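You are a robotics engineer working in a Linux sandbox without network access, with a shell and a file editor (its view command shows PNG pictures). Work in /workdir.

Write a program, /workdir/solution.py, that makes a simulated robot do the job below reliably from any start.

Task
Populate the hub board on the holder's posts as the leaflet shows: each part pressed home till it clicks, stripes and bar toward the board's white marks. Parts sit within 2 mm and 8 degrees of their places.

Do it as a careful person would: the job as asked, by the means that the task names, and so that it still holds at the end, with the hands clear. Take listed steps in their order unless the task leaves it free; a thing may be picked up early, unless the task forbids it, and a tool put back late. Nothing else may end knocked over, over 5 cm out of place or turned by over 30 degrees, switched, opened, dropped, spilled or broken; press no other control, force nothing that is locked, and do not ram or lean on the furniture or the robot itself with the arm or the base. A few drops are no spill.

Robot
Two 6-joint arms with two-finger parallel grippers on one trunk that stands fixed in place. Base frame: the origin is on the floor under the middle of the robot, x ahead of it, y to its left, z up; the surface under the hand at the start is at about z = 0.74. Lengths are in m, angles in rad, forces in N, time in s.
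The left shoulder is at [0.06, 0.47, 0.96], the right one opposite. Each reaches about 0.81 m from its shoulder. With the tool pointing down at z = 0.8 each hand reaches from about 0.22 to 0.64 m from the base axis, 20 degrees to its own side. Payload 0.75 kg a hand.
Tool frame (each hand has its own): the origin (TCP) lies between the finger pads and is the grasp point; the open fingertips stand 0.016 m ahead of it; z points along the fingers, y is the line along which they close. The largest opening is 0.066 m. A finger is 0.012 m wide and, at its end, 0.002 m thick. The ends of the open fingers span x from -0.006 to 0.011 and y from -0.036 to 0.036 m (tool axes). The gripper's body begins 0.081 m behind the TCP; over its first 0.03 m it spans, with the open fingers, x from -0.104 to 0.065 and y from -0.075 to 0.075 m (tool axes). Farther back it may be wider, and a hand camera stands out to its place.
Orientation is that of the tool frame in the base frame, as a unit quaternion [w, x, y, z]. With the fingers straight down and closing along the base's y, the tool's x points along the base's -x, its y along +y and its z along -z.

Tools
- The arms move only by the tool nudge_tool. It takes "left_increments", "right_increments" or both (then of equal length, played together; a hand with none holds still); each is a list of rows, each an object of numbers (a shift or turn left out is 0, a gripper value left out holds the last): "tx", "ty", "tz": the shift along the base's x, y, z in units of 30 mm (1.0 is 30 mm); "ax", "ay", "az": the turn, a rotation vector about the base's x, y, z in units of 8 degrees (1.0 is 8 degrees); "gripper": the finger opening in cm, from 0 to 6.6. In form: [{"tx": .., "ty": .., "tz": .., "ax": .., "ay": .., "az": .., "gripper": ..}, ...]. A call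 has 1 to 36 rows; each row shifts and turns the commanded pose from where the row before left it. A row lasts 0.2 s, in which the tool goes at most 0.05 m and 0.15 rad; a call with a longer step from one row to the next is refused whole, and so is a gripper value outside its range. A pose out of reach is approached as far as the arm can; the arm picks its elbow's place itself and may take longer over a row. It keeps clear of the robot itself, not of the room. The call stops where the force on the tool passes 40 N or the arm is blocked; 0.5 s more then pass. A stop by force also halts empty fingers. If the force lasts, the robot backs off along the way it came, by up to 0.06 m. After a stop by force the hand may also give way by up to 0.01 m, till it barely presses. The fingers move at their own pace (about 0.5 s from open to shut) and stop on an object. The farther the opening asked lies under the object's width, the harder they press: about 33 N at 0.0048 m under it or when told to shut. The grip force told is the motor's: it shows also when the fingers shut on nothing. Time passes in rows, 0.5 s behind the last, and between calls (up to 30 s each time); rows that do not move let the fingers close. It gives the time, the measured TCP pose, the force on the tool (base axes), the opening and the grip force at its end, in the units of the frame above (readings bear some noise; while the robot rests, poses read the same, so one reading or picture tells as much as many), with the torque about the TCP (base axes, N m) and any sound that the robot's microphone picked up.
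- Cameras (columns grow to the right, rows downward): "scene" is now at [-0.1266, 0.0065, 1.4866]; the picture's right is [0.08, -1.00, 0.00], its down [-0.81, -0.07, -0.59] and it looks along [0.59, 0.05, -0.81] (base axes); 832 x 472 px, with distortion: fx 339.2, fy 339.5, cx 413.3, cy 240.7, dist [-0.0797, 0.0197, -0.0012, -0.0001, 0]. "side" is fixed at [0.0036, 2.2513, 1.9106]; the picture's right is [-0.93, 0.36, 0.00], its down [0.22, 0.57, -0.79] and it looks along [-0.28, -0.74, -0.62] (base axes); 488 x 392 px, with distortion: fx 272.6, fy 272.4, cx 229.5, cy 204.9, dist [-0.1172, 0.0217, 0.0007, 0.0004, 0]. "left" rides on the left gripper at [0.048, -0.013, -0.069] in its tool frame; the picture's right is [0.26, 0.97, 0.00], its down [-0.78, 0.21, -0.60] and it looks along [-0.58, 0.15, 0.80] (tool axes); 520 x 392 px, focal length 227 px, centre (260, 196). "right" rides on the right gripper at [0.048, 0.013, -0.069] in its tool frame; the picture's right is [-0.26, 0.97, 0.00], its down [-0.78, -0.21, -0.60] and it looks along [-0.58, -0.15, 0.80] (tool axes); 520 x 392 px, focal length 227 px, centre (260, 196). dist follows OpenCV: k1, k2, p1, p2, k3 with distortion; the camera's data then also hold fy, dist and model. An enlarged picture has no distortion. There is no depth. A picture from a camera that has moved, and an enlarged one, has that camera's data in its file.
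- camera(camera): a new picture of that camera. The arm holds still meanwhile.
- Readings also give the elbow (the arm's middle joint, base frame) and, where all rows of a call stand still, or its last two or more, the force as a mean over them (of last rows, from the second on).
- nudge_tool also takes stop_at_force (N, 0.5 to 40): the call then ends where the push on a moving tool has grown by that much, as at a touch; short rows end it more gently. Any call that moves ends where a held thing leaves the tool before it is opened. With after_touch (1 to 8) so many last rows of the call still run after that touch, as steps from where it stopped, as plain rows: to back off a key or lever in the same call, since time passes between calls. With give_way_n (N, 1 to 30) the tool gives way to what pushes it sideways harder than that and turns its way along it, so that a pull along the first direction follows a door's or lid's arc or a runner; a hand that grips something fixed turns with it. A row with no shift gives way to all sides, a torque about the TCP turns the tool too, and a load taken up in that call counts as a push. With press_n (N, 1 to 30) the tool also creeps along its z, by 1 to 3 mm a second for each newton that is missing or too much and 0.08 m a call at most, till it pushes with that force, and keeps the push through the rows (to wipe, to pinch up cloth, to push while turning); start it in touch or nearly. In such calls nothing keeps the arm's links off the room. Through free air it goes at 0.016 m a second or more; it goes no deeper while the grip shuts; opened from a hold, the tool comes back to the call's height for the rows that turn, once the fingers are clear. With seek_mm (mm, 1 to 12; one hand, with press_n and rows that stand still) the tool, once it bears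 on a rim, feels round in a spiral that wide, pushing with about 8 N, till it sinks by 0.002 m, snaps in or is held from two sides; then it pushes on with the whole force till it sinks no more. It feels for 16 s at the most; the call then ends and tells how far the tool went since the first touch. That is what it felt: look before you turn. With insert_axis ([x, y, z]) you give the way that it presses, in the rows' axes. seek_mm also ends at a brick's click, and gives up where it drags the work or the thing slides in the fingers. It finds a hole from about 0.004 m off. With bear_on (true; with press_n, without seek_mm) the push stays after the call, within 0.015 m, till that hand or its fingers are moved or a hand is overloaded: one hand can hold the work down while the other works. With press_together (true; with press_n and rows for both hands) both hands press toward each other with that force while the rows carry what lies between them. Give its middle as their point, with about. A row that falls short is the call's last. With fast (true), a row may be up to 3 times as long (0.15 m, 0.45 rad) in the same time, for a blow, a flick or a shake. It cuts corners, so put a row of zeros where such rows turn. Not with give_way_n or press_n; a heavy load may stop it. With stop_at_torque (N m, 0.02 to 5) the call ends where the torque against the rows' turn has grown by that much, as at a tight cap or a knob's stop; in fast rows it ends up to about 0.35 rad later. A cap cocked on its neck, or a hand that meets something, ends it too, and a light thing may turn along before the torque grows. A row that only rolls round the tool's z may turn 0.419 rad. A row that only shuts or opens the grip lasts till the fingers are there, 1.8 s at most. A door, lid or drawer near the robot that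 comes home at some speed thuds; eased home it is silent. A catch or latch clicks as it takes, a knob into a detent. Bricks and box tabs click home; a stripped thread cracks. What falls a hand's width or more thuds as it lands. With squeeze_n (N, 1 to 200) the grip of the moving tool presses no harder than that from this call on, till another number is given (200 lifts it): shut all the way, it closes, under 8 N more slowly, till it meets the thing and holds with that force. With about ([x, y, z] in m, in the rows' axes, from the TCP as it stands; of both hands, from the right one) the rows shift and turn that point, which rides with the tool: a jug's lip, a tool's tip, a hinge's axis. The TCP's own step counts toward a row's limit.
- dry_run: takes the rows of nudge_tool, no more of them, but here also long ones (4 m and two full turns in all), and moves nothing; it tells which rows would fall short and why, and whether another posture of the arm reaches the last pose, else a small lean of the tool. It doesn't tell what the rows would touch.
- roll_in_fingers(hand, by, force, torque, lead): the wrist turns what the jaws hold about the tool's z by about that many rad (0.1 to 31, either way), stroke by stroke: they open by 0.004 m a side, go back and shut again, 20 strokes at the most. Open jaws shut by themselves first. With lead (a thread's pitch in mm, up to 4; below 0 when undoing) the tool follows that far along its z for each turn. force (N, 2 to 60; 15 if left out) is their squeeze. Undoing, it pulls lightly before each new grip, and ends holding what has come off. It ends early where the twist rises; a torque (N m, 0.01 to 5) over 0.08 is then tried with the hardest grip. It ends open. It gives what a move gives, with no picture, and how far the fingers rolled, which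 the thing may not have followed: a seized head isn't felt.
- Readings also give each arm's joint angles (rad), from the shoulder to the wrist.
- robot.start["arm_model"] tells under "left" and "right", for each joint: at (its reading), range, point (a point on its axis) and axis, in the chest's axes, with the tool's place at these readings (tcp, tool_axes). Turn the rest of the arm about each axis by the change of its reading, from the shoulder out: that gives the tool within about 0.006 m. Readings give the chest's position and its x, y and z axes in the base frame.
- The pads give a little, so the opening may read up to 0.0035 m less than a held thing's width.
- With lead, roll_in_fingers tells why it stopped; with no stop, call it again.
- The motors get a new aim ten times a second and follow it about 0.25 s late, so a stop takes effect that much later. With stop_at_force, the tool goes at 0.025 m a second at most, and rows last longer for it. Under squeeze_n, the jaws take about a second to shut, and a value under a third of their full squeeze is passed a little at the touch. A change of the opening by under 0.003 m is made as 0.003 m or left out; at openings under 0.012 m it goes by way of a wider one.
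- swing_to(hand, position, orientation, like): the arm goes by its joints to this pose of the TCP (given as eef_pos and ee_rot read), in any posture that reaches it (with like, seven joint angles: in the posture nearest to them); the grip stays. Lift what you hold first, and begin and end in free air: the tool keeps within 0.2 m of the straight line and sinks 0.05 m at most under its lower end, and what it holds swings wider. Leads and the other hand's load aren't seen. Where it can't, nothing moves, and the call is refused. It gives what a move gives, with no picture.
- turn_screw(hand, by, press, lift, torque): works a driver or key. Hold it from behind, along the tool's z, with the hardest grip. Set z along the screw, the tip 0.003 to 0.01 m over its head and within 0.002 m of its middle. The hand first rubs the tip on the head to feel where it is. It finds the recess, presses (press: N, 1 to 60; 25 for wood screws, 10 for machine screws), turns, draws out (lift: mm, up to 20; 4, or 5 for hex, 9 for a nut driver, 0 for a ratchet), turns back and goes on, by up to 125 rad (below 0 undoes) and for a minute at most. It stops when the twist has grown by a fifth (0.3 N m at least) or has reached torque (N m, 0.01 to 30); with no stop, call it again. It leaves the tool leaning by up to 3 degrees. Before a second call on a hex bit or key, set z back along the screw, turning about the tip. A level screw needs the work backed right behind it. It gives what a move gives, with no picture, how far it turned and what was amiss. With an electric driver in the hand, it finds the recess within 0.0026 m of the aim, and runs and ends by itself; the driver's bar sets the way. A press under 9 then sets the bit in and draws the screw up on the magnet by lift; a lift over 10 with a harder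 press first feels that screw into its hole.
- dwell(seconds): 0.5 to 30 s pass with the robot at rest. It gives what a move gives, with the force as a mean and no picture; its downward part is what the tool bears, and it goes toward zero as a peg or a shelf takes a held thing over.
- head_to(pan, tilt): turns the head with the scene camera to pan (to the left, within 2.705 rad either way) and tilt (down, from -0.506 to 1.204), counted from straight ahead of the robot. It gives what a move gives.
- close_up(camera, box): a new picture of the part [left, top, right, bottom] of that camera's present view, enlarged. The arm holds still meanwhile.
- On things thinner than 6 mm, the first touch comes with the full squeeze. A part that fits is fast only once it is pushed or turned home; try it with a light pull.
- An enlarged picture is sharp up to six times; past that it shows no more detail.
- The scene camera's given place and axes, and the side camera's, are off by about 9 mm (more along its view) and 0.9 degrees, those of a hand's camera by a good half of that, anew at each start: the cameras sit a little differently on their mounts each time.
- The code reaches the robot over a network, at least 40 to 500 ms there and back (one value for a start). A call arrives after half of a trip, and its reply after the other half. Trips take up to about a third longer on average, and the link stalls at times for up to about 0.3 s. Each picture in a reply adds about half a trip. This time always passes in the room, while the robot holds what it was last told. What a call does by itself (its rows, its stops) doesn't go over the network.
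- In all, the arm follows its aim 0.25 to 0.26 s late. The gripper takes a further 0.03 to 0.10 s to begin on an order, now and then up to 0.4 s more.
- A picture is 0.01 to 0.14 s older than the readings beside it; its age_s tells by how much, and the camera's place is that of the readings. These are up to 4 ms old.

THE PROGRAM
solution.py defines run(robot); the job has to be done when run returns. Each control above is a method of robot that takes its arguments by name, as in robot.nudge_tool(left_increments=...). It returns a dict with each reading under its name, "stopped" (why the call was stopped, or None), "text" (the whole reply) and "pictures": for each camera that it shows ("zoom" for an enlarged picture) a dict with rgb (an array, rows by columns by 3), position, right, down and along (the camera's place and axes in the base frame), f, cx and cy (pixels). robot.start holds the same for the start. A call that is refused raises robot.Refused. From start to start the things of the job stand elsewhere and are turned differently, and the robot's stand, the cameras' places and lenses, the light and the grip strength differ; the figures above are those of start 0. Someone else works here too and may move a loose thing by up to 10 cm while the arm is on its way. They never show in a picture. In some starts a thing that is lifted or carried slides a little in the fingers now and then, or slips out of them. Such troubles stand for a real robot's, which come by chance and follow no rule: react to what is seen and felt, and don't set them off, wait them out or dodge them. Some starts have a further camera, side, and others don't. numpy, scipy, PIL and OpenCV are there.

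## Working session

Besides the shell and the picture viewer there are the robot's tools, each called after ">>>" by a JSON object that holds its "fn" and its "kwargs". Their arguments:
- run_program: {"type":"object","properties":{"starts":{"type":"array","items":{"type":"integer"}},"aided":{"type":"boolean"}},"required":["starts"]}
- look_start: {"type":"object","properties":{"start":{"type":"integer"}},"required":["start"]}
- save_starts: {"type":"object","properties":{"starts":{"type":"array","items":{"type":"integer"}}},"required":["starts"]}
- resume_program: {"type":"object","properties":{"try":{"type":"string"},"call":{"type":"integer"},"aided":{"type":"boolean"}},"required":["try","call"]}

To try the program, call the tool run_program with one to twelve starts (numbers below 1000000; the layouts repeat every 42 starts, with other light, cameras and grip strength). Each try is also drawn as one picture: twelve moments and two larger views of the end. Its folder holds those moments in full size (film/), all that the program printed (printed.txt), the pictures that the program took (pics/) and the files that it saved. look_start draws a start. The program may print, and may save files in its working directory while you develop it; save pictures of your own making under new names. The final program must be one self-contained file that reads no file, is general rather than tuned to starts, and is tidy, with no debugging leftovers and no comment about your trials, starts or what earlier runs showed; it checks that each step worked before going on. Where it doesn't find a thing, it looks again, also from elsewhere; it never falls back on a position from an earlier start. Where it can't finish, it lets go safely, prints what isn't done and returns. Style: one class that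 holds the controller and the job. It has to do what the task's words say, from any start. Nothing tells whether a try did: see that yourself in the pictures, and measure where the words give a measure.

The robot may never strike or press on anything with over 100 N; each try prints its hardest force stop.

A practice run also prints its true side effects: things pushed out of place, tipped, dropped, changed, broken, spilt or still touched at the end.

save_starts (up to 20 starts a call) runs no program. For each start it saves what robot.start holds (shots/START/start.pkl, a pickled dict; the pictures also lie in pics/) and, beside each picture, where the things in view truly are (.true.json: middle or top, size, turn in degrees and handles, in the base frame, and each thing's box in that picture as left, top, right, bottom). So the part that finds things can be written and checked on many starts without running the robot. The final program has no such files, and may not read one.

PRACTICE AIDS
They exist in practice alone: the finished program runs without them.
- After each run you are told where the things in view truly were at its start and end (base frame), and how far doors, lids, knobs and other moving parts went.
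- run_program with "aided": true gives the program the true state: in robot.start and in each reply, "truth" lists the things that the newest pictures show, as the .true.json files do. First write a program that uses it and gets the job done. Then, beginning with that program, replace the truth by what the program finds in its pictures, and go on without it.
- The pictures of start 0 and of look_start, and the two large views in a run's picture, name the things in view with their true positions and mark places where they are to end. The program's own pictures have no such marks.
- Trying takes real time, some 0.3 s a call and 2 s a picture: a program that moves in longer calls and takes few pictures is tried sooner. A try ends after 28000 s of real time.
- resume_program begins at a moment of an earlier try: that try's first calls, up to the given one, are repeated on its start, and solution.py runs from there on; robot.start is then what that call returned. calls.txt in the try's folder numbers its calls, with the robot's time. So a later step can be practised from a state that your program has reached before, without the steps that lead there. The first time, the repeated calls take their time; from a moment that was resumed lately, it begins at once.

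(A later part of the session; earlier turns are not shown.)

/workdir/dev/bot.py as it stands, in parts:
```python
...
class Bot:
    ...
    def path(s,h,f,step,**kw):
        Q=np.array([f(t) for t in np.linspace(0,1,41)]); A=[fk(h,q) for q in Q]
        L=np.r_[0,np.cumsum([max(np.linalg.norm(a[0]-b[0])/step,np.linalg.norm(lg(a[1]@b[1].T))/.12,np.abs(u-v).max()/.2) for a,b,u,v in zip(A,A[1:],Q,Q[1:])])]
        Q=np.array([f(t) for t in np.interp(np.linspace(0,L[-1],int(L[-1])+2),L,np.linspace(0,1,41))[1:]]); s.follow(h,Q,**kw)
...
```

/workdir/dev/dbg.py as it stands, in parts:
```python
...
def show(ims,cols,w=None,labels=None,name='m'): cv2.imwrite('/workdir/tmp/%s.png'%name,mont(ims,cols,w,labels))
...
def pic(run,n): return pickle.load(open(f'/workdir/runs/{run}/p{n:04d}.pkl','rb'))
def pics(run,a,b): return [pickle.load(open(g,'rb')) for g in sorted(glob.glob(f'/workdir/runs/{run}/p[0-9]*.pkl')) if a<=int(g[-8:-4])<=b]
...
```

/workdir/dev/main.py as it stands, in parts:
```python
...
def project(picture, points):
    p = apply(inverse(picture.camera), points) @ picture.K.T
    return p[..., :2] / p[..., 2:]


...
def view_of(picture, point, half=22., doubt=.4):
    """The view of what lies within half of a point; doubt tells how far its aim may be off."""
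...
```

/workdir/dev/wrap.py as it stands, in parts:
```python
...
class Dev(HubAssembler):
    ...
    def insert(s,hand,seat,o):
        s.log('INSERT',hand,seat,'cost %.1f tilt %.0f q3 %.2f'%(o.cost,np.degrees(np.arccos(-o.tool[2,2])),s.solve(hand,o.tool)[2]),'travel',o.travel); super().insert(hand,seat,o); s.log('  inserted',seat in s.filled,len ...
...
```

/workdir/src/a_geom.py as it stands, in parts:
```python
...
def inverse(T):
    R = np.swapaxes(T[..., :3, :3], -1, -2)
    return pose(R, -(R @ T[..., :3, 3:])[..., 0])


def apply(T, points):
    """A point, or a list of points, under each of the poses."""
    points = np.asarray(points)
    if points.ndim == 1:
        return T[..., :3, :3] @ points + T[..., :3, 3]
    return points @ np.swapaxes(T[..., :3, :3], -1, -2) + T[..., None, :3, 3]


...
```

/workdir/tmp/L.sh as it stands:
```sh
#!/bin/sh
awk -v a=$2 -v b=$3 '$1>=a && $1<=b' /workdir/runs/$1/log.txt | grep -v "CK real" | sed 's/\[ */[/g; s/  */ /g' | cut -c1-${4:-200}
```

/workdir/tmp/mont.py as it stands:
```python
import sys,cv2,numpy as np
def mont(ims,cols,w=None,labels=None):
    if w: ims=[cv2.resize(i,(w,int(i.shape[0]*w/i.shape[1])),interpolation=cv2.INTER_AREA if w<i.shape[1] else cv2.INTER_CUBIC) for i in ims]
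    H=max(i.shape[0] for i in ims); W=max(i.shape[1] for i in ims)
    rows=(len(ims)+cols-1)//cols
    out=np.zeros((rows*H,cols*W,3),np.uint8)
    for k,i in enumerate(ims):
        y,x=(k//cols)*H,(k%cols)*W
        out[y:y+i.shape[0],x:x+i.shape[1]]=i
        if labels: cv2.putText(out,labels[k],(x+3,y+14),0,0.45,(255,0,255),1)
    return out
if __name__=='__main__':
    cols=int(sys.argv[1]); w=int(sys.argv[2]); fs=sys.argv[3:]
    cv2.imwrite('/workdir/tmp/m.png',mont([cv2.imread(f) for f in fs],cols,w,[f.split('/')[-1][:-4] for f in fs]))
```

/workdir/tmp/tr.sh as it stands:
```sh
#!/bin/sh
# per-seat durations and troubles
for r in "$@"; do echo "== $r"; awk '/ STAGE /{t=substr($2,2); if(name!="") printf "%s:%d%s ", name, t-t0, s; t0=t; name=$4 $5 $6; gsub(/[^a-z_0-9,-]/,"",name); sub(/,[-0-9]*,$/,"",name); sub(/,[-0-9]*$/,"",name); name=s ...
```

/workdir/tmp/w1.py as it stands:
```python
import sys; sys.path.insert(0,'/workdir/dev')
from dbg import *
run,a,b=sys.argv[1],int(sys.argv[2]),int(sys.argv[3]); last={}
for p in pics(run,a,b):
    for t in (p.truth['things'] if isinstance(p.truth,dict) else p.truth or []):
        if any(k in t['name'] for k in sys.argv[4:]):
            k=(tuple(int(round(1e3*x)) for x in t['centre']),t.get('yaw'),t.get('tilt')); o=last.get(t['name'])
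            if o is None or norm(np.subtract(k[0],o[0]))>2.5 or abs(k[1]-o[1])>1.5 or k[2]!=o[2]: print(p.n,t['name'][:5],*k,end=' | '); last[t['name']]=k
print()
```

View /workdir/tmp/m.png

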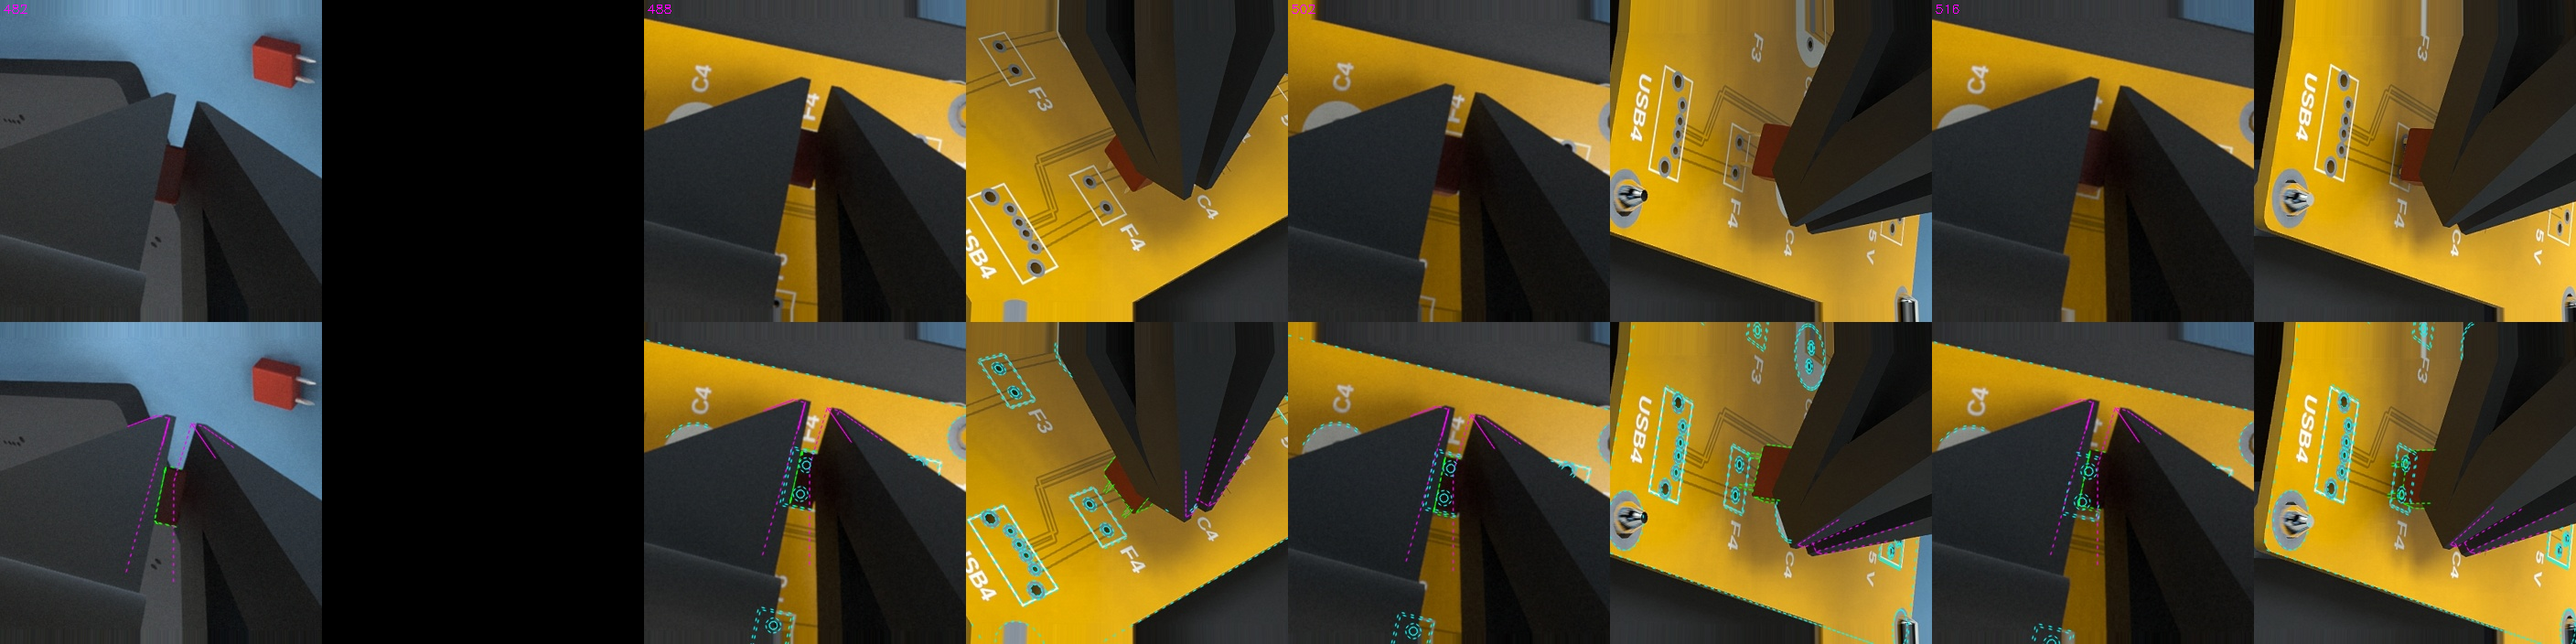

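```bash
cd /workdir && cat src/d_plan.py; cat src/b_kit.py
```

```text
# ---------------------------------------------------------------- room for the hands
# A relief is a map of the height of whatever stands on the table, one cell to the mm.

RELIEF_CORNER, RELIEF_SIZE = np.array([100, -560]), (800, 1120)
FINGER_ROOM = ((3., 0, 5.), (4., 1, 2.), (6., 2, .5), (9., 3, 0.))      # travel of the fingers, margin, cost
TIP_CLEARANCE = .85


def footprint(T, size):
    return apply(T, np.array([(-1, -1, 0), (1, -1, 0), (1, 1, 0), (-1, 1, 0)]) * np.r_[size[:2], 0] / 2)


def raise_relief(relief, points, height):
    cells = cv2.convexHull(np.round((points[:, :2] - RELIEF_CORNER)[:, ::-1]).astype(np.int32))
    x, y, w, h = cv2.boundingRect(np.clip(cells, 0, np.array(RELIEF_SIZE[::-1], np.int32) - 1))
    patch = cv2.fillConvexPoly(np.zeros((h, w), np.float32), cells - np.int32([x, y]), float(height))
    np.maximum(relief[y:y + h, x:x + w], patch, out=relief[y:y + h, x:x + w])


def widened(relief, radius):
    return cv2.dilate(relief, cv2.getStructuringElement(cv2.MORPH_ELLIPSE, (2 * radius + 1,) * 2))


def height_at(relief, points):
    x, y = (np.clip((points[..., i] - RELIEF_CORNER[i] + .5).astype(int), 0, RELIEF_SIZE[i] - 1) for i in (0, 1))
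    return relief[x, y]


def headroom(relief, T, points):
    """How far points that ride with each of the poses stay above the relief."""
    points = apply(T.astype(np.float32), points.astype(np.float32))
    return (points[..., 2] - height_at(relief, points)).min(-1)


# ---------------------------------------------------------------- holds
# A hold is a part's pose in the tool's frame. A set of holds has, for each, the width between the fingers and a cost.

def hold_set(holds, width, cost):
    return Record(hold=holds, width=np.broadcast_to(width, len(holds)), cost=np.broadcast_to(cost, len(holds)))


def subset(holds, index):
    return Record(**{name: values[index] for name, values in vars(holds).items()})


def joined(sets):
    return Record(**{name: np.concatenate([vars(one)[name] for one in sets]) for name in vars(sets[0])})


def with_cost(holds, cost, **fields):
    """Those holds whose cost stays finite with this added."""
    holds = Record(**{**vars(holds), **fields, 'cost': holds.cost + cost})
    return subset(holds, holds.cost < np.inf)


def with_slant(holds):
    """The holds, also slanted to either side by as much as the fingers toe in; that adds some reach."""
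    return joined([with_cost(holds, 12 * abs(angle), hold=about(spin(EX, angle), TIP) @ holds.hold)
                   for angle in (0, -FLARE_INNER, FLARE_INNER)])


def width_in(kind, holds):
    """The width of a part between the fingers."""
    return np.round(2 * np.ptp(apply(holds, hull_points(kind))[..., 1], axis=-1)) / 2


def bite(kind, holds):
    """The area of a part that the pads surely cover, and how far its middle lies beside the part's axis."""
    part, steps = PARTS[kind], np.linspace(-.43, .43, 7)
    core = np.array(part.size) * ((0, 0, 1) if part.round else {'chip': (1, 1, .5), 'crystal': (.8, .6, 1)}.get(kind, 1))
    points = np.unique(np.stack(grid(steps, steps, np.linspace(-.95, -.05, 10)), -1) * core, axis=0) + part.size[2] * EZ
    x, _, z = np.moveaxis(apply(holds.astype(np.float32), points.astype(np.float32)), -1, 0)
    back = TIP_END - z
    inside = np.min([back, x - TIP_LOW + FLARE_LOW * back, TIP_HIGH + FLARE_HIGH * back - x], 0)
    weight = np.clip((inside - 1) / 2 if part.round else (inside - .3) / 1.2, 0, 1)
    across = np.cross(holds[:, 1, :3], EZ)
    area = weight.mean(1) * core[2] * np.maximum(np.abs(across) @ core, 4)
    return area, np.abs((weight @ points * across).sum(1)) / (weight.sum(1) + 1e-6)


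def bite_cost(kind, holds):
    area = bite(kind, holds)[0]
    return np.where(area > 4, 20 / (area + 1e-6), np.inf)


@lru_cache(None)
def hold_family(kind, quarter):
    """The holds that squeeze a part along its x axis (quarter 0) or along its y axis (quarter 1)."""
    size = PARTS[kind].size
    low = CHIP_SPACER if kind == 'chip' else 0
    pitch, across, depth = grid(np.radians(np.arange(-180, 180, 10)), np.arange(-7.5, 8, 1.5), np.linspace(-.6, 1.2, 13))
    extent = np.maximum(np.abs(np.sin(pitch)) * size[1 - quarter] + np.abs(np.cos(pitch)) * (size[2] - low), 4.5) / 2
    holds = inverse(frame(-EZ, EY, (size[2] + low) / 2 * EZ) @ spin(EZ, -quarter * np.pi / 2) @ spin(EY, pitch)
                    @ shift(np.outer(across, EX) + np.outer(depth * extent, EZ) - TIP))
    return with_cost(hold_set(holds, size[quarter], 0.), bite_cost(kind, holds), aside=bite(kind, holds)[1])


def one_hold(kind, hold):
    area, aside = bite(kind, hold[None])
    return with_cost(hold_set(hold[None], width_in(kind, hold), 0.), 20 / (area + 2), aside=aside)


def square_holds(kind, angles, keep=lambda holds: slice(None)):
    """The holds that squeeze a part along directions at these angles from its x axis."""
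    sets = []
    for angle in angles:
        quarter = 0 if PARTS[kind].round else round(angle / (np.pi / 2)) % 2
        family = hold_family(kind, quarter)
        family = subset(family, keep(family))
        family.hold = family.hold @ spin(EZ, quarter * np.pi / 2 - angle)
        sets.append(family)
    return joined(sets)


def squeeze_angles(kind, count=24):
    count = count if PARTS[kind].round else 4
    return np.arange(count) * 2 * np.pi / count


def pressing_cost(holds):
    """What it costs that a part is held at a slant, or beside its axis, when it is pressed home."""
    slant = np.arccos(np.clip(-holds.hold[:, 2, 2], -1, 1))
    return np.where(slant < 1.2, (holds.aside / 2.2) ** 2 + 25 * np.maximum(slant - .7, 0) ** 2, np.inf)


def wobbly(kind, width):
    """Whether a part is held by rounded ends, between which a hard grip makes it roll over."""
    return (kind == 'crystal') & (width > 7)


@lru_cache(None)
def upright_holds(kind):
    """The holds from above that suit pressing a part home."""
    holds = square_holds(kind, squeeze_angles(kind), lambda holds: (holds.aside < 2.2) & (holds.hold[:, 2, 2] < -.55) & (
        np.arange(len(holds.cost)) % (3 if PARTS[kind].round else 1) == 0))
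    return with_slant(holds) if kind == 'chip' else holds


def picking_holds(kind, T):
    """The square holds by which a part at this pose can be taken from above."""
    angles = squeeze_angles(kind, 12)
    if PARTS[kind].round and abs(T[2, 2]) < .95:
        angles = np.arctan2(T[2, 1], T[2, 0]) + np.array([-1, 1]) * np.pi / 2
    holds = square_holds(kind, angles)
    tools = T @ inverse(holds.hold)
    holds = with_cost(holds, np.where((tools[:, 2, 2] < -.45) & (np.abs(tools[:, 2, 1]) < .6), 4 * tools[:, 2, 1] ** 2, np.inf))
    return with_slant(holds) if kind == 'chip' else holds


def level_tools(headings, pitches):
    """Orientations of the tool with the fingers side by side, leaning by each pitch toward each heading."""
    angle, pitch = grid(headings, pitches)
    return spin(EZ, angle) @ frame(-EZ, -EX) @ spin(EY, pitch)


def board_holds():
    """The holds across the board's two headers."""
    tools = level_tools((0, np.pi), np.radians(np.arange(-65, 66, 5)))
    places = np.r_[CHIP_SEAT, 2.6] + np.outer(np.abs(tools[:, 2, 0]) * (TIP_HIGH - TIP_LOW) / 2, EZ)
    return with_slant(hold_set(inverse(shift(places) @ tools @ shift(-TIP)), 2 * HEADER_OFFSET + HEADER_SIZE[1], 0.))


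def crossing_cost(hold, width, others):
    """What it costs one hand to take a part by each of the other holds while the second has this hold of it."""
    T = hold @ inverse(others.hold)
    balls = BALLS[2:, :3], BALLS[2:, 3]
    room = np.where(T[:, 2, 2] < .2, gap_between(balls, (apply(T, balls[0]), balls[1])) - 5, -1)
    for other_width in np.unique(others.width):
        live = np.flatnonzero((others.width == other_width) & (room > 0))
        for D, a, b in ((T[live], width, other_width), (inverse(T[live]), other_width, width)):
            skin = apply(D.astype(np.float32), finger_skin(b - 1, 7.).astype(np.float32))
            room[live] = np.minimum(room[live], distance_to(finger_solids(a - 1, 7.), skin).min(-1))
    return np.where(room > .9, 3 * np.maximum(1 - room / 3.5, 0) ** 2, np.inf)


def hold_guesses(kind, gap):
    """Holds, centred between the fingertips, that agree with the opening that the fingers came to."""
    pitch, angle = grid(np.radians(np.arange(0, 360, 6)), squeeze_angles(kind, 18))
    holds = shift(TIP) @ inverse(spin(EZ, angle) @ frame(-EZ, EY, PARTS[kind].size[2] / 2 * EZ) @ spin(EY, pitch))
    misfit = np.abs(width_in(kind, holds) - 1 - gap)
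    return holds[misfit < misfit.min() + 1.5]


# ---------------------------------------------------------------- the kit

TABLE, MAT_TOP, FOAM_TOP, HOLDER_TOP, BOARD_ON_RISERS, BOARD_ON_POSTS = 740., 750., 757.8, 753., 765.6, 768.4
SAFE_HEIGHT = 800.          # the hand's outline stays above this while it swings
MAT_SIZE, FOAM_SIZE, HOLDER_SIZE, BOARD_SIZE = (440, 300), (112, 116), (150, 140), (120, 110)
BOARD_START, HOLDER_PLACE = (-150, 75), (0, 30)
RISER_SIZE, RISER_PLACES = (12, 84), ((-178, 75), (-122, 75))
FOAM_PLACE = {'left foam': (-150, -72), 'right foam': (150, -40)}
FOAM_SEATS = {'left foam': 'fuse usb fuse host fuse small_cap usb small_cap fuse',
              'right foam': 'fuse coil usb jack chip small_cap small_cap usb fuse'}
POSTS = np.array([(u, v, 0.) for u in (-55, 55) for v in (-50, 50)])
HEADER_SIZE, HEADER_OFFSET, CHIP_SEAT = (21.4, 3., 8.5), 7.62, (0, 40)


def pair(x):
    return [(-x, 0), (x, 0)]


# size: the body; pins and fine: places of the long and the short pins; hole: radii of a long pin and its hole;
# outline: what the board prints round the seat; turns: how many ways round the part may sit.
PARTS = {name: Record(**{'round': False, 'fine': [], 'turns': 1, 'colour': None, **data}) for name, data in dict(
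    chip=dict(size=(22, 19, 4.1), pins=[(2.54 * (i - 3.5), s * HEADER_OFFSET) for i in range(8) for s in (-1, 1)],
              hole=(.34, .5), outline=(23.8, 20.8), colour='green'),
    crystal=dict(size=(10.3, 4, 13), pins=pair(2.44), hole=(.37, .65), outline=(12.6, 5.9), turns=2),
    fuse=dict(size=(8.4, 4, 8.55), pins=pair(2.54), hole=(.38, .65), outline=(9.9, 5.8), turns=2, colour='red'),
    small_cap=dict(size=(7.8, 7.8, 12.25), pins=pair(1.75), hole=(.35, .65), outline=(5.7,), round=True, colour='blue'),
    coil=dict(size=(12, 12, 14), pins=pair(3.75), hole=(.42, .65), outline=(6.75,), round=True, turns=2,
              colour='copper'),
    large_cap=dict(size=(12.2, 12.2, 20.3), pins=pair(2.5), hole=(.4, .65), outline=(7.95,), round=True,
                   colour='black'),
    jack=dict(size=(9.6, 10, 14.1), pins=pair(3.2) + [(0, 3.2)], hole=(.57, .9), outline=(11.5, 11.4),
              colour='black'),
    host=dict(size=(12, 10.8, 15.55), pins=pair(5.4), fine=list(product((-1.25, 1.25), (1.2, 3.4))),
              hole=(.58, .9), outline=(13.4, 12.3)),
    usb=dict(size=(14.25, 6.2, 14.5), pins=pair(6.5), fine=[(x, 2) for x in (-3.5, -1, 1, 3.5)],
             hole=(.55, .9), outline=(15.4, 7.3)),
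).items()}
KEYED = ('jack', 'host', 'usb')
PIN_LENGTH, FINE_LENGTH, CHIP_PIN_LENGTH, CHIP_SPACER = 4.35, 3.5, 5.5, 2.5

COLUMNS = (-42, -14, 14, 42)
STEPS = [[('chip', *CHIP_SEAT), ('crystal', 0, 16)],
         [('fuse', u, -23) for u in COLUMNS],
         [('small_cap', u, -4) for u in COLUMNS],
         [('coil', 30, 17), ('large_cap', -30, 17)],
         [('jack', 37, 41), ('host', -37, 41)],
         [('usb', u, -42) for u in COLUMNS]]
SEATS = [seat for step in STEPS for seat in step]


def pin_length(kind):
    return CHIP_PIN_LENGTH if kind == 'chip' else PIN_LENGTH


def seat_pose(seat):
    """Where a part sits when it is home, in the board's frame."""
    kind, u, v = seat
    return shift([u, v, HEADER_SIZE[2] if kind == 'chip' else 0])


def hole_pattern(seats):
    return np.array([(u + x, v + y, 0) for kind, u, v in seats for x, y in PARTS[kind].pins + PARTS[kind].fine])


HOLES = {name: hole_pattern([(kind, 40 * (i % 3 - 1), 42 * (1 - i // 3)) for i, kind in enumerate(kinds.split())])
         for name, kinds in FOAM_SEATS.items()}
HOLES['board on risers'] = HOLES['board'] = hole_pattern(SEATS[1:])

# ---------------------------------------------------------------- edge models
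# An edge element is a row: place (3), tangent (3), radius if it is the limb of a rounded shape, weight.


def line(a, b, weight=1., limb=0., step=1.2):
    a, b = np.array(a, float), np.array(b, float)
    n = max(1, round(norm(b - a) / step))
    along = (np.arange(n) + .5) / n
    return np.c_[a + along[:, None] * (b - a), np.tile([*unit(b - a), limb, weight * norm(b - a) / n], (n, 1))]


def limbs(a, b, radius, weight=1.):
    return np.vstack([line(a, b, weight, side * radius, 1.) for side in (-1, 1)])


def ring(radius, centre, weight=1., arc=(0, 2 * np.pi), step=1.2):
    length = radius * (arc[1] - arc[0])
    n = max(round(length / step), round(1.3 * (arc[1] - arc[0])))
    angle = arc[0] + (np.arange(n) + .5) * (arc[1] - arc[0]) / n
    return np.c_[centre + radius * direction(angle), direction(angle + np.pi / 2),
                 np.tile([0, weight * length / n], (n, 1))]


def rectangle(size, centre, weight=1., step=1.4):
    corners = [centre + np.array([i * size[0], j * size[1], 0]) / 2 for i, j in ((-1, -1), (1, -1), (1, 1), (-1, 1))]
    return np.vstack([line(corners[i - 1], corners[i], weight, step=step) for i in range(4)])


def box(size, foot=ORIGIN, weight=1., bevel=0.):
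    corners = np.stack(grid((-1, 1), (-1, 1), (-1, 1)), -1) * (np.array(size) / 2 - bevel) + foot + size[2] / 2 * EZ
    ends = [(corners[i], corners[i | bit]) for i in range(8) for bit in (1, 2, 4) if not i & bit]
    return np.vstack([limbs(a, b, bevel, weight) if bevel else line(a, b, weight, step=1.4) for a, b in ends])


def pin_edges(places, radius, length, weight):
    edges = np.vstack([limbs((x, y, .4 - length), (x, y, -.3), radius, weight) for x, y in places])
    edges[:, 6] *= np.clip((edges[:, 2] + length) / 2.2 + .25, 0, 1)
    return edges


def block(size, foot=ORIGIN):
    """An upright box as a solid: x, y, bottom, top, half width, half depth (0 for a cylinder)."""
    return foot[0], foot[1], foot[2], foot[2] + size[2], size[0] / 2, size[1] / 2


def edge_model(edges, solids=(), middle=ORIGIN, paint=(), stripe=()):
    """Edges that the solids can hide; those of a stripe, printed round the z axis, also fade toward the limb."""
    return Record(edges=np.vstack([*edges, *stripe]).astype(np.float32), plain=sum(map(len, edges)), solids=solids,
                  middle=np.array(middle, float), paint=paint)


def sleeve(radius, angles, heights):
    """Points on a cylinder, each with its normal."""
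    angle, z = grid(angles, heights)
    return np.c_[radius * direction(angle) + np.outer(z, EZ), direction(angle)]


def faces(size, foot=ORIGIN):
    """Points on a box, each with its normal."""
    a, b = grid((-.6, 0, .6), (-.6, 0, .6))
    return np.vstack([np.c_[(side * n + np.outer(a, np.roll(n, 1)) + np.outer(b, np.roll(n, 2)) + EZ) * size / 2 + foot,
                            np.tile(side * n, (len(a), 1))] for n in np.eye(3) for side in (-1, 1)])


@lru_cache(None)
def part_model(kind):
    """Edges, solids and patches of colour (colour, weight, points with normals) of a part."""
    part = PARTS[kind]
    (width, depth, height), radius = part.size, part.size[0] / 2
    edges = [pin_edges(part.pins, part.hole[0], pin_length(kind), {'chip': .4, 'coil': 2.5}.get(kind, 1.5))]
    solids, paint, stripe, circle = [block(part.size)], [], [], np.arange(12) * np.pi / 6
    if part.fine:
        edges += [pin_edges(part.fine, .31, FINE_LENGTH, 1.5), rectangle(part.size, (height - 8.8) * EZ, .3)]
    if kind == 'chip':
        card, feet = (width, depth, height - CHIP_SPACER), [s * HEADER_OFFSET * EY for s in (-1, 1)]
        blocks = [(card, CHIP_SPACER * EZ), ((9.9, 3.9, 1.6), np.array([.9, 0, height]))]
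        blocks += [((20.3, 2.54, CHIP_SPACER), foot) for foot in feet]
        edges += [box(*piece, weight) for piece, weight in zip(blocks, (1, .4, .6, .6))]
        edges += [rectangle((3.2, 11.2), np.array([-9, 0, height]))]
        solids = [block(*piece) for piece in blocks]
        bar = np.array([(-9, y, height, 0, 0, 1) for y in np.linspace(-4, 4, 9)])
        paint = [('green', 8, faces((width - 3, depth, card[2]), CHIP_SPACER * EZ)), ('white', 25, bar), ('dim', 25, bar * [-1, 1, 1, 1, 1, 1])]
    elif kind == 'crystal':
        x = (width - depth) / 2
        for r, z, weight in ((2., height, 1), (2.35, 0, 1), (2.35, .8, .5)):
            edges += [line((-x, s * r, z), (x, s * r, z), weight) for s in (-1, 1)]
            edges += [ring(r, (s * x, 0, z), weight, (-s * np.pi / 2, (2 - s) * np.pi / 2)) for s in (-1, 1)]
        edges += [limbs((s * x, 0, .8), (s * x, 0, height), 2.) for s in (-1, 1)]
        solids = [(0, 0, 0, height, x + .2, 2.)] + [(s * x, 0, 0, height, 2., 0) for s in (-1, 1)]
    elif kind == 'coil':
        flanges = ((0, 2.5), (height - 2.5, height))
        edges += [ring(radius, z * EZ) for z in np.ravel(flanges)] + [limbs(a * EZ, b * EZ, radius) for a, b in flanges]
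        edges += [limbs(2.5 * EZ, (height - 2.5) * EZ, 5.65, .5)]
        solids = [(0, 0, a, b, radius, 0) for a, b in flanges] + [(0, 0, 0, height, 5.65, 0)]
        paint = [('copper', 20, sleeve(5.65, circle, (4, 6, 8, 10)))]
    elif part.round:
        half, low, high, disc = .6, 2.5 + radius / 10, height - .65, radius - .7
        chord = np.array([.18, np.sqrt(1 - .18 ** 2), 0]) * disc + height * EZ
        edges += [limbs(2.5 * EZ, (height - .5) * EZ, radius), limbs(.5 * EZ, 1.3 * EZ, radius), ring(radius - .35, .1 * EZ),
                  ring(radius - .15, 2.3 * EZ, .5), ring(radius - .2, (height - .3) * EZ, .7),
                  ring(disc, height * EZ, 1, (1.4, 2 * np.pi - 1.4)), line(chord, chord * [1, -1, 1], 3)]
        stripe = [ring(radius, z * EZ, 1, (-half, half)) for z in (low, high)]
        stripe += [line(radius * direction(a) + low * EZ, radius * direction(a) + high * EZ) for a in (-half, half)]
        solids, levels = [(0, 0, .3, height - .1, radius - .2, 0)], np.linspace(low + 1, high - 1, 5)
        paint = [(part.colour, 20, sleeve(radius, circle[2:-1], levels)),
                 ('white', 15, sleeve(radius, (-.35, 0, .35), levels)),
                 ('dim', 15, sleeve(radius, np.pi + np.array([-.35, 0, .35]), levels))]
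    elif kind == 'fuse':
        edges += [box(part.size, bevel=.4)]
        solids = [block((width, depth - .5, height - .5), .25 * EZ), block((width - .5, depth, height - .5), .25 * EZ),
                  block((width - .5, depth - .5, height))]
        paint = [('red', 20, faces(part.size))]
    elif kind == 'jack':
        edges += [box(part.size), ring(3., height * EZ, .6)]
        edges += [line((x, depth / 2 + .15, 1), (x, depth / 2 + .15, height), 1.3) for x in (-1.5, 1.5)]
        paint = [('black', 15, faces(part.size))]
    else:
        edges += [box(part.size)]
    return edge_model(edges, solids, (height - pin_length(kind)) / 2 * EZ, paint, stripe)


@lru_cache(None)
def board_model(filled=()):
    """The board's print and headers, with the parts that fill these seats standing in the way."""
    feet = [np.r_[CHIP_SEAT, 0] + s * HEADER_OFFSET * EY for s in (-1, 1)]
    edges = [box(HEADER_SIZE, foot, .7) for foot in feet] + [ring(4., post, .5) for post in POSTS]
    edges += [rectangle(BOARD_SIZE, ORIGIN, .2, 2.)]
    for kind, u, v in SEATS:
        part, centre = PARTS[kind], np.array([u, v, 0.])
        for size in (np.array(part.outline) + margin * len(part.outline) for margin in (-.2, .2)):
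            edges += [rectangle(size, centre, .4) if len(size) == 2 else ring(size[0], centre, .4, step=1.5)]
        if kind != 'chip':
            for places, r, weight in ((part.pins, part.hole[1], 1), (part.fine, .5, .3)):
                for x, y in places:
                    edges += [ring(r, centre + (x, y, 0), 2), ring(r + .6, centre + (x, y, 0), weight)]
    solids = [block(HEADER_SIZE, foot) for foot in feet]
    for seat in filled:
        x, y, low, high, a, b = block(PARTS[seat[0]].size, seat_pose(seat)[:3, 3] - .3 * EZ)
        solids.append((x, y, low, high, a, 0 if PARTS[seat[0]].round else b))
    return edge_model(edges, solids)


def finger_model(gap):
    edges, corners = [], ((0, 0), (1, 0), (1, 1), (0, 1))
    for side, i in product((-1, 1), range(4)):
        end = finger_point(side, gap, *corners[i], 0.)
        edges += [line(finger_point(side, gap, *corners[i - 1], 0.), end, 1.5, step=.9),
                  line(end, finger_point(side, gap, *corners[i], 16.), .7)]
    return edge_model(edges, middle=TIP)


@lru_cache(None)
def holder_model():
    thickness = HOLDER_TOP - MAT_TOP
    return edge_model([box((*HOLDER_SIZE, thickness), -thickness * EZ)], [block((*HOLDER_SIZE, thickness), -thickness * EZ)])


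@lru_cache(None)
def hull_points(kind):
    """Points whose hull is the part."""
    points = [(x, y, -pin_length(kind)) for x, y in PARTS[kind].pins]
    for x, y, bottom, top, a, b in part_model(kind).solids:
        rim = np.stack(grid((-a, a), (-b, b), [0]), -1) if b else a * direction(np.arange(24) * np.pi / 12)
        points += [*(rim + (x, y, bottom)), *(rim + (x, y, top))]
    return np.array(points)


def middle_of(kind, T):
    return apply(T, part_model(kind).middle)


def lookalikes(kind, T):
    """The poses, this one among them, in which a part's body fills about the same room."""
    size, turns = np.array(PARTS[kind].size), Rotation.create_group('O').as_matrix()
    return T @ about(pose(turns[np.abs(np.abs(turns) @ size - size).max(1) < 1.3]), size[2] / 2 * EZ)


def resting_faces(kind):
    """The directions, in a part's frame, that can point up while it rests."""
    if kind == 'chip':
        return np.array([EZ, -EZ, EY, -EY, EX, -EX])
    count = 18 if PARTS[kind].round else 4
    return np.vstack([direction(np.arange(count) * 2 * np.pi / count), -EZ, EZ])


@lru_cache(None)
def resting_attitudes(kind):
    up = resting_faces(kind)
    return (spin(EZ, np.arange(45) * 2 * np.pi / 45)[:, None] @ inverse(frame(up, np.roll(up, 1, 1) + .01))).reshape(-1, 4, 4)


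def levelling(kind, T):
    """The rotation vectors that would lay a part, at each of these poses, on the nearest face."""
    up, faces = T[..., 2, :3], resting_faces(kind)
    face = faces[np.argmax(up @ faces.T, -1)]
    if PARTS[kind].round:
        face = np.where(face[..., 2:] == 0, unit(up * [1, 1, 0]), face)
    return np.cross((T[..., :3, :3] @ face[..., None])[..., 0], EZ)
```

```bash
cd /workdir && tmp/tr.sh 042_start45 042_start49 042_start51 042_start63 042_start66 042_start76; grep -n "STAGE ('coil" runs/042_start66/log.txt
```

```text
== 042_start45
calib:177 surve:242 bring:0 mount:73 surve:0 bring:0 chip,0,:199p cryst0,:178ph fuse,42,:103h fuse,14,:149h fuse,-14,:199ph fuse,-42,:98h small42,:114h small14,:88h small-14,:207ph!h small-42,:287ph!ph coil,30,:137h large-30,:124p jack,37,:189ph host,-37,:194ph usb,442,:120h usb,114,:178h usb,--14,:264!ph usb,--42,:918h!p!p!p!p!Xp
== 042_start49
calib:165 surve:229 bring:62! mount:144 surve:165 bring:0 chip,0,:117 cryst0,:360!!ph fuse,-42,:314h!hp fuse,-14,:285h!pph fuse,14,:173ph fuse,42,:112h!h small-42,:140p small-14,:138!h small14,:235ph!h small42,:127p large-30,:143p coil,30,:109 host,-37,:163ph jack,37,:537pppppppX usb,--42,:126!h usb,--14,:105h usb,114,:132h usb,442,:179ph
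== 042_start51
calib:159 surve:192 bring:0 mount:60 surve:67 bring:0 chip,0,:1325p!!!!!!p!!!!p!pXp cryst0,:96h fuse,14,:557h!h!ph!hh fuse,-14,:96h fuse,42,:180ph fuse,-42,:149ph small14,:103h small-14,:219h small42,:107h small-42,:253h coil,30,:552!!!p large-30,:82 jack,37,:126h host,-37,:124h usb,114,:151h usb,--14,:109h usb,442,:282!ph usb,--42,:255phph
== 042_start63
calib:162 surve:200 bring:0 mount:76 surve:230 bring:0 chip,0,:72 cryst0,:3632ph!!!h fuse,-42,:111h fuse,-14,:82h fuse,14,:131h fuse,42,:154ph small-42,:90h small-14,:110h small14,:277pppph small42,:324ph!ph large-30,:78h coil,30,:68 host,-37,:124h jack,37,:183hph usb,--42,:91h usb,--14,:117h usb,114,:105h usb,442,:202ph
== 042_start66
calib:170 surve:196 bring:83p mount:69 surve:0 bring:0 chip,0,:170p cryst0,:97h fuse,-14,:80 fuse,14,:211hph fuse,-42,:107h fuse,42,:293ph!hph small-14,:392h!p!h small14,:64 small-42,:108h small42,:110h large-30,:164ph == 042_start76
calib:180 surve:213 bring:91p mount:75 surve:0 bring:0 chip,0,:175p! cryst0,:327p!!h!h fuse,42,:170h fuse,14,:231pph fuse,-14,:187ph fuse,-42,:301ph!h!p small42,:126!!!! small14,:308p!h small-14,:171! small-42,:135p coil,30,:525!!!ph large-30,:153!h jack,37,:601phpphpph!ph host,-37,:190ph usb,442,:115h usb,114,:175!p usb,--14,:175h usb,--42,:230ph
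504:1085 t2314 STAGE ('coil', 30, 17) {}
```

```bash
cd /workdir && tmp/L.sh 042_start66 1085 1190 200 | head -70; grep -h "TROUBLE" runs/042_*/log.txt | awk '{$1="";$2="";print}' | sed 's/left\|right/H/g; s/row [0-9]*/row N/' | cut -c1-120 | sort | uniq -c | sort -rn
```

```text
1085 t2314 inserted True 11
1085 t2314 STAGE ('coil', 30, 17) {}
1085 t2314 PICK right coil [383. -123. 756.] cost 15.5 own 5.5 rough tilt 2 hz 0.00 w 19.0 6.0 bite [56. 0.]
1088 t2328 TROUBLE a coil is not where it was
1102 t2362 examine [527. 122. 754.] None usb:18/0.45 usb:18/0.45 usb:13/0.39
1106 t2380 examine [528. 180. 754.] None large_cap:15/0.28 usb:12/0.39 host:7/0.33
1110 t2389 examine [316. 5. 744.] None host:-1/0.24 usb:-7/0.18 crystal:-7/0.15
1114 t2398 examine [510. -97. 754.] None large_cap:15/0.21 jack:10/0.21 crystal:-2/0.23
1118 t2414 examine [616. 123. 754.] None crystal:-5/0.19 host:-7/0.18 usb:-7/0.17
1122 t2424 examine [616. 180. 754.] None crystal:-6/0.16 host:-11/0.13 usb:-12/0.11
1126 t2434 examine [415. 188. 762.] None large_cap:20/0.25 jack:15/0.26 usb:-8/0.16
1130 t2444 examine [338. 33. 744.] None crystal:4/0.30 usb:-5/0.23 host:-6/0.20
1134 t2455 examine [339. -38. 744.] None usb:7/0.34 large_cap:4/0.25 host:3/0.28
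1138 t2464 examine [450. -113. 762.] None large_cap:14/0.24 jack:5/0.21 host:-0/0.28
1145 t2487 examine [695. -295. 744.] None jack:14/0.33 large_cap:12/0.19 large_cap:2/0.15
1154 t2516 examine [408. -155. 762.] None large_cap:6/0.20 jack:2/0.11 usb:-9/0.16
1158 t2525 examine [493. -196. 762.] None large_cap:21/0.29 jack:19/0.29 host:-2/0.23
1164 t2545 examine [456. -155. 762.] None crystal:-10/0.10 crystal:-12/0.08 jack:-14/0.08
1167 t2561 examine [440. -155. 762.] None large_cap:-4/0.08 jack:-8/0.07 crystal:-10/0.09
1171 t2570 examine [373. 188. 762.] None large_cap:30/0.34 jack:16/0.27 usb:2/0.28
1175 t2579 examine [458. 149. 762.] None large_cap:-7/0.11 crystal:-9/0.14 jack:-10/0.08
1181 t2596 examine [527. 122. 754.] None usb:13/0.42 usb:9/0.37 large_cap:8/0.22
1186 t2618 examine [528. 180. 754.] None host:9/0.33 host:8/0.31 usb:6/0.31
     73   TROUBLE the board is not where it was
     56   TROUBLE the holder is not in sight
     12   TROUBLE no coil is within reach
     10   TROUBLE the H arm fell short: stopped in row N (H hand): the held thing H the tool; the commanded pose is now the meas
      9   TROUBLE the H hand does not get to its place
      8   TROUBLE the H fingers missed
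      5   TROUBLE the hold of a usb does not suit its seat
      4   TROUBLE the hold of a fuse does not suit its seat
      4   TROUBLE a usb is not where it was
      3   TROUBLE the hold of a coil does not suit its seat
      3   TROUBLE the H arm fell short: stopped in row N (H hand): the force on the tool passed its limit at 40 N (the readings 
      3   TROUBLE a fuse is not where it was
      3   TROUBLE a fuse cannot be handed over as it is held
      3   TROUBLE a chip does not go into its holes
      2   TROUBLE the hold of a small_cap does not suit its seat
      2   TROUBLE a small_cap is not where it was
      2   TROUBLE a small_cap cannot be handed over as it is held
      2   TROUBLE a coil is not where it was
      1   TROUBLE no crystal is within reach
      1   TROUBLE a large_cap is not where it was
      1   TROUBLE a jack cannot be handed over as it is held
      1   TROUBLE a fuse does not go into its holes
      1   TROUBLE a crystal cannot be handed over as it is held
```

```bash
cd /workdir && python3 tmp/w1.py 042_start66 0 1200 "inductor" "coil" "choke"; python3 - <<'E'
import sys,os; sys.path.insert(0,'/workdir/dev')
from dbg import *
p=pic('042_start66',1088)
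print([(t['name'],[round(1e3*x) for x in t['centre']]) for t in p.truth])
E
grep -n "coil" runs/042_start66/log.txt | head -12 | cut -c1-200
```

```text
[('large hub board', [516, -7, 772]), ('upright usb socket', [352, 47, 753]), ('small capacitor', [512, -49, 773]), ('box fuse', [493, 7, 772]), ('square usb socket', [387, -8, 755]), ('box fuse', [493, -49, 772]), ('small capacitor', [512, 7, 773]), ('large capacitor', [532, 23, 777]), ('upright usb socket', [329, 9, 743]), ('tall crystal', [532, -7, 774]), ('small capacitor', [512, -21, 773]), ('upright usb socket', [610, -141, 753]), ('box fuse', [492, 35, 772]), ('power jack', [534, -103, 755]), ('chip module', [556, -7, 778]), ('small capacitor', [511, 35, 773])]
1:0 t0 STAGE calibrate {'chip': 1, 'crystal': 1, 'fuse': 4, 'small_cap': 4, 'coil': 1, 'large_cap': 1, 'jack': 1, 'host': 1, 'usb': 4}
5:67 t170 STAGE survey {'chip': 1, 'crystal': 1, 'fuse': 4, 'small_cap': 4, 'coil': 1, 'large_cap': 1, 'jack': 1, 'host': 1, 'usb': 4}
12:94 t226 examine [ 385. -123.  754.] coil [ 383.4 -123.   756. ] [ 0.98 -0.2  -0.  ] beside 0.03 coil:69/0.73 coil:69/0.73 jack:21/0.32
504:1085 t2314 STAGE ('coil', 30, 17) {}
505:1085 t2314 PICK right coil [ 383. -123.  756.] cost 15.5 own 5.5 rough tilt 2 hz 0.00 w 19.0 6.0 bite [56.  0.]
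506:1088 t2328 TROUBLE a coil is not where it was
547:1285 t2917 examine [553.  36. 773.] None crystal:13/0.41 crystal:11/0.38 coil:7/0.30
553:1318 t3025 examine [475. -20. 773.] None crystal:13/0.42 coil:9/0.24 host:8/0.32
554:1322 t3045 examine [476. -48. 773.] None crystal:10/0.38 usb:8/0.35 coil:8/0.30
555:1327 t3070 examine [528. -41. 773.] None coil:11/0.35 coil:5/0.27 crystal:2/0.27
558:1342 t3145 examine [562. -26. 773.] None host:12/0.35 crystal:7/0.35 coil:3/0.28
559:1346 t3166 examine [542. -25. 773.] None coil:10/0.38 crystal:3/0.29 chip:3/0.31
```

```bash
cd /workdir && python3 - <<'E'
import sys,os; sys.path.insert(0,'/workdir/dev')
from dbg import *
last=None; names=set()
for p in pics('042_start66',0,1100):
    names|={t['name'] for t in p.truth or []}
print(names)
E
ls runs/042_start66 | grep -v -E "^[pf][0-9]|^ck_"; tail -5 runs/042_start66/printed.txt
```

```text
{'small capacitor', 'upright usb socket', 'large capacitor', 'large hub board', 'power jack', 'box fuse', 'chip module', 'square usb socket', 'tall crystal'}
calls.txt
film
film.png
log.txt
main_used.txt
moves.pkl
pics
printed.txt
solution.py
```

```bash
cd /workdir && python3 - <<'E'
import sys,os; sys.path.insert(0,'/workdir/dev')
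from dbg import *
P=np.array([383.4,-123,756.])
ims=[];lab=[]
for p in pics('042_start66',60,1095):
    uv=project(p,P); d=apply(inverse(p.camera),P)[2]
    if d>0 and (uv>10).all() and (uv<p.size-10).all():
        v=view_of(p,P,45); ims.append(cv2.resize(v.image[...,::-1],(200,200))); lab.append(str(p.n))
print(lab)
show(ims[-30:],10,None,lab[-30:])
E
```

```text
['60', '62', '69', '70', '93', '94', '98', '212', '220', '298', '389', '620', '810', '823', '1033', '1088', '1091', '1095']
```

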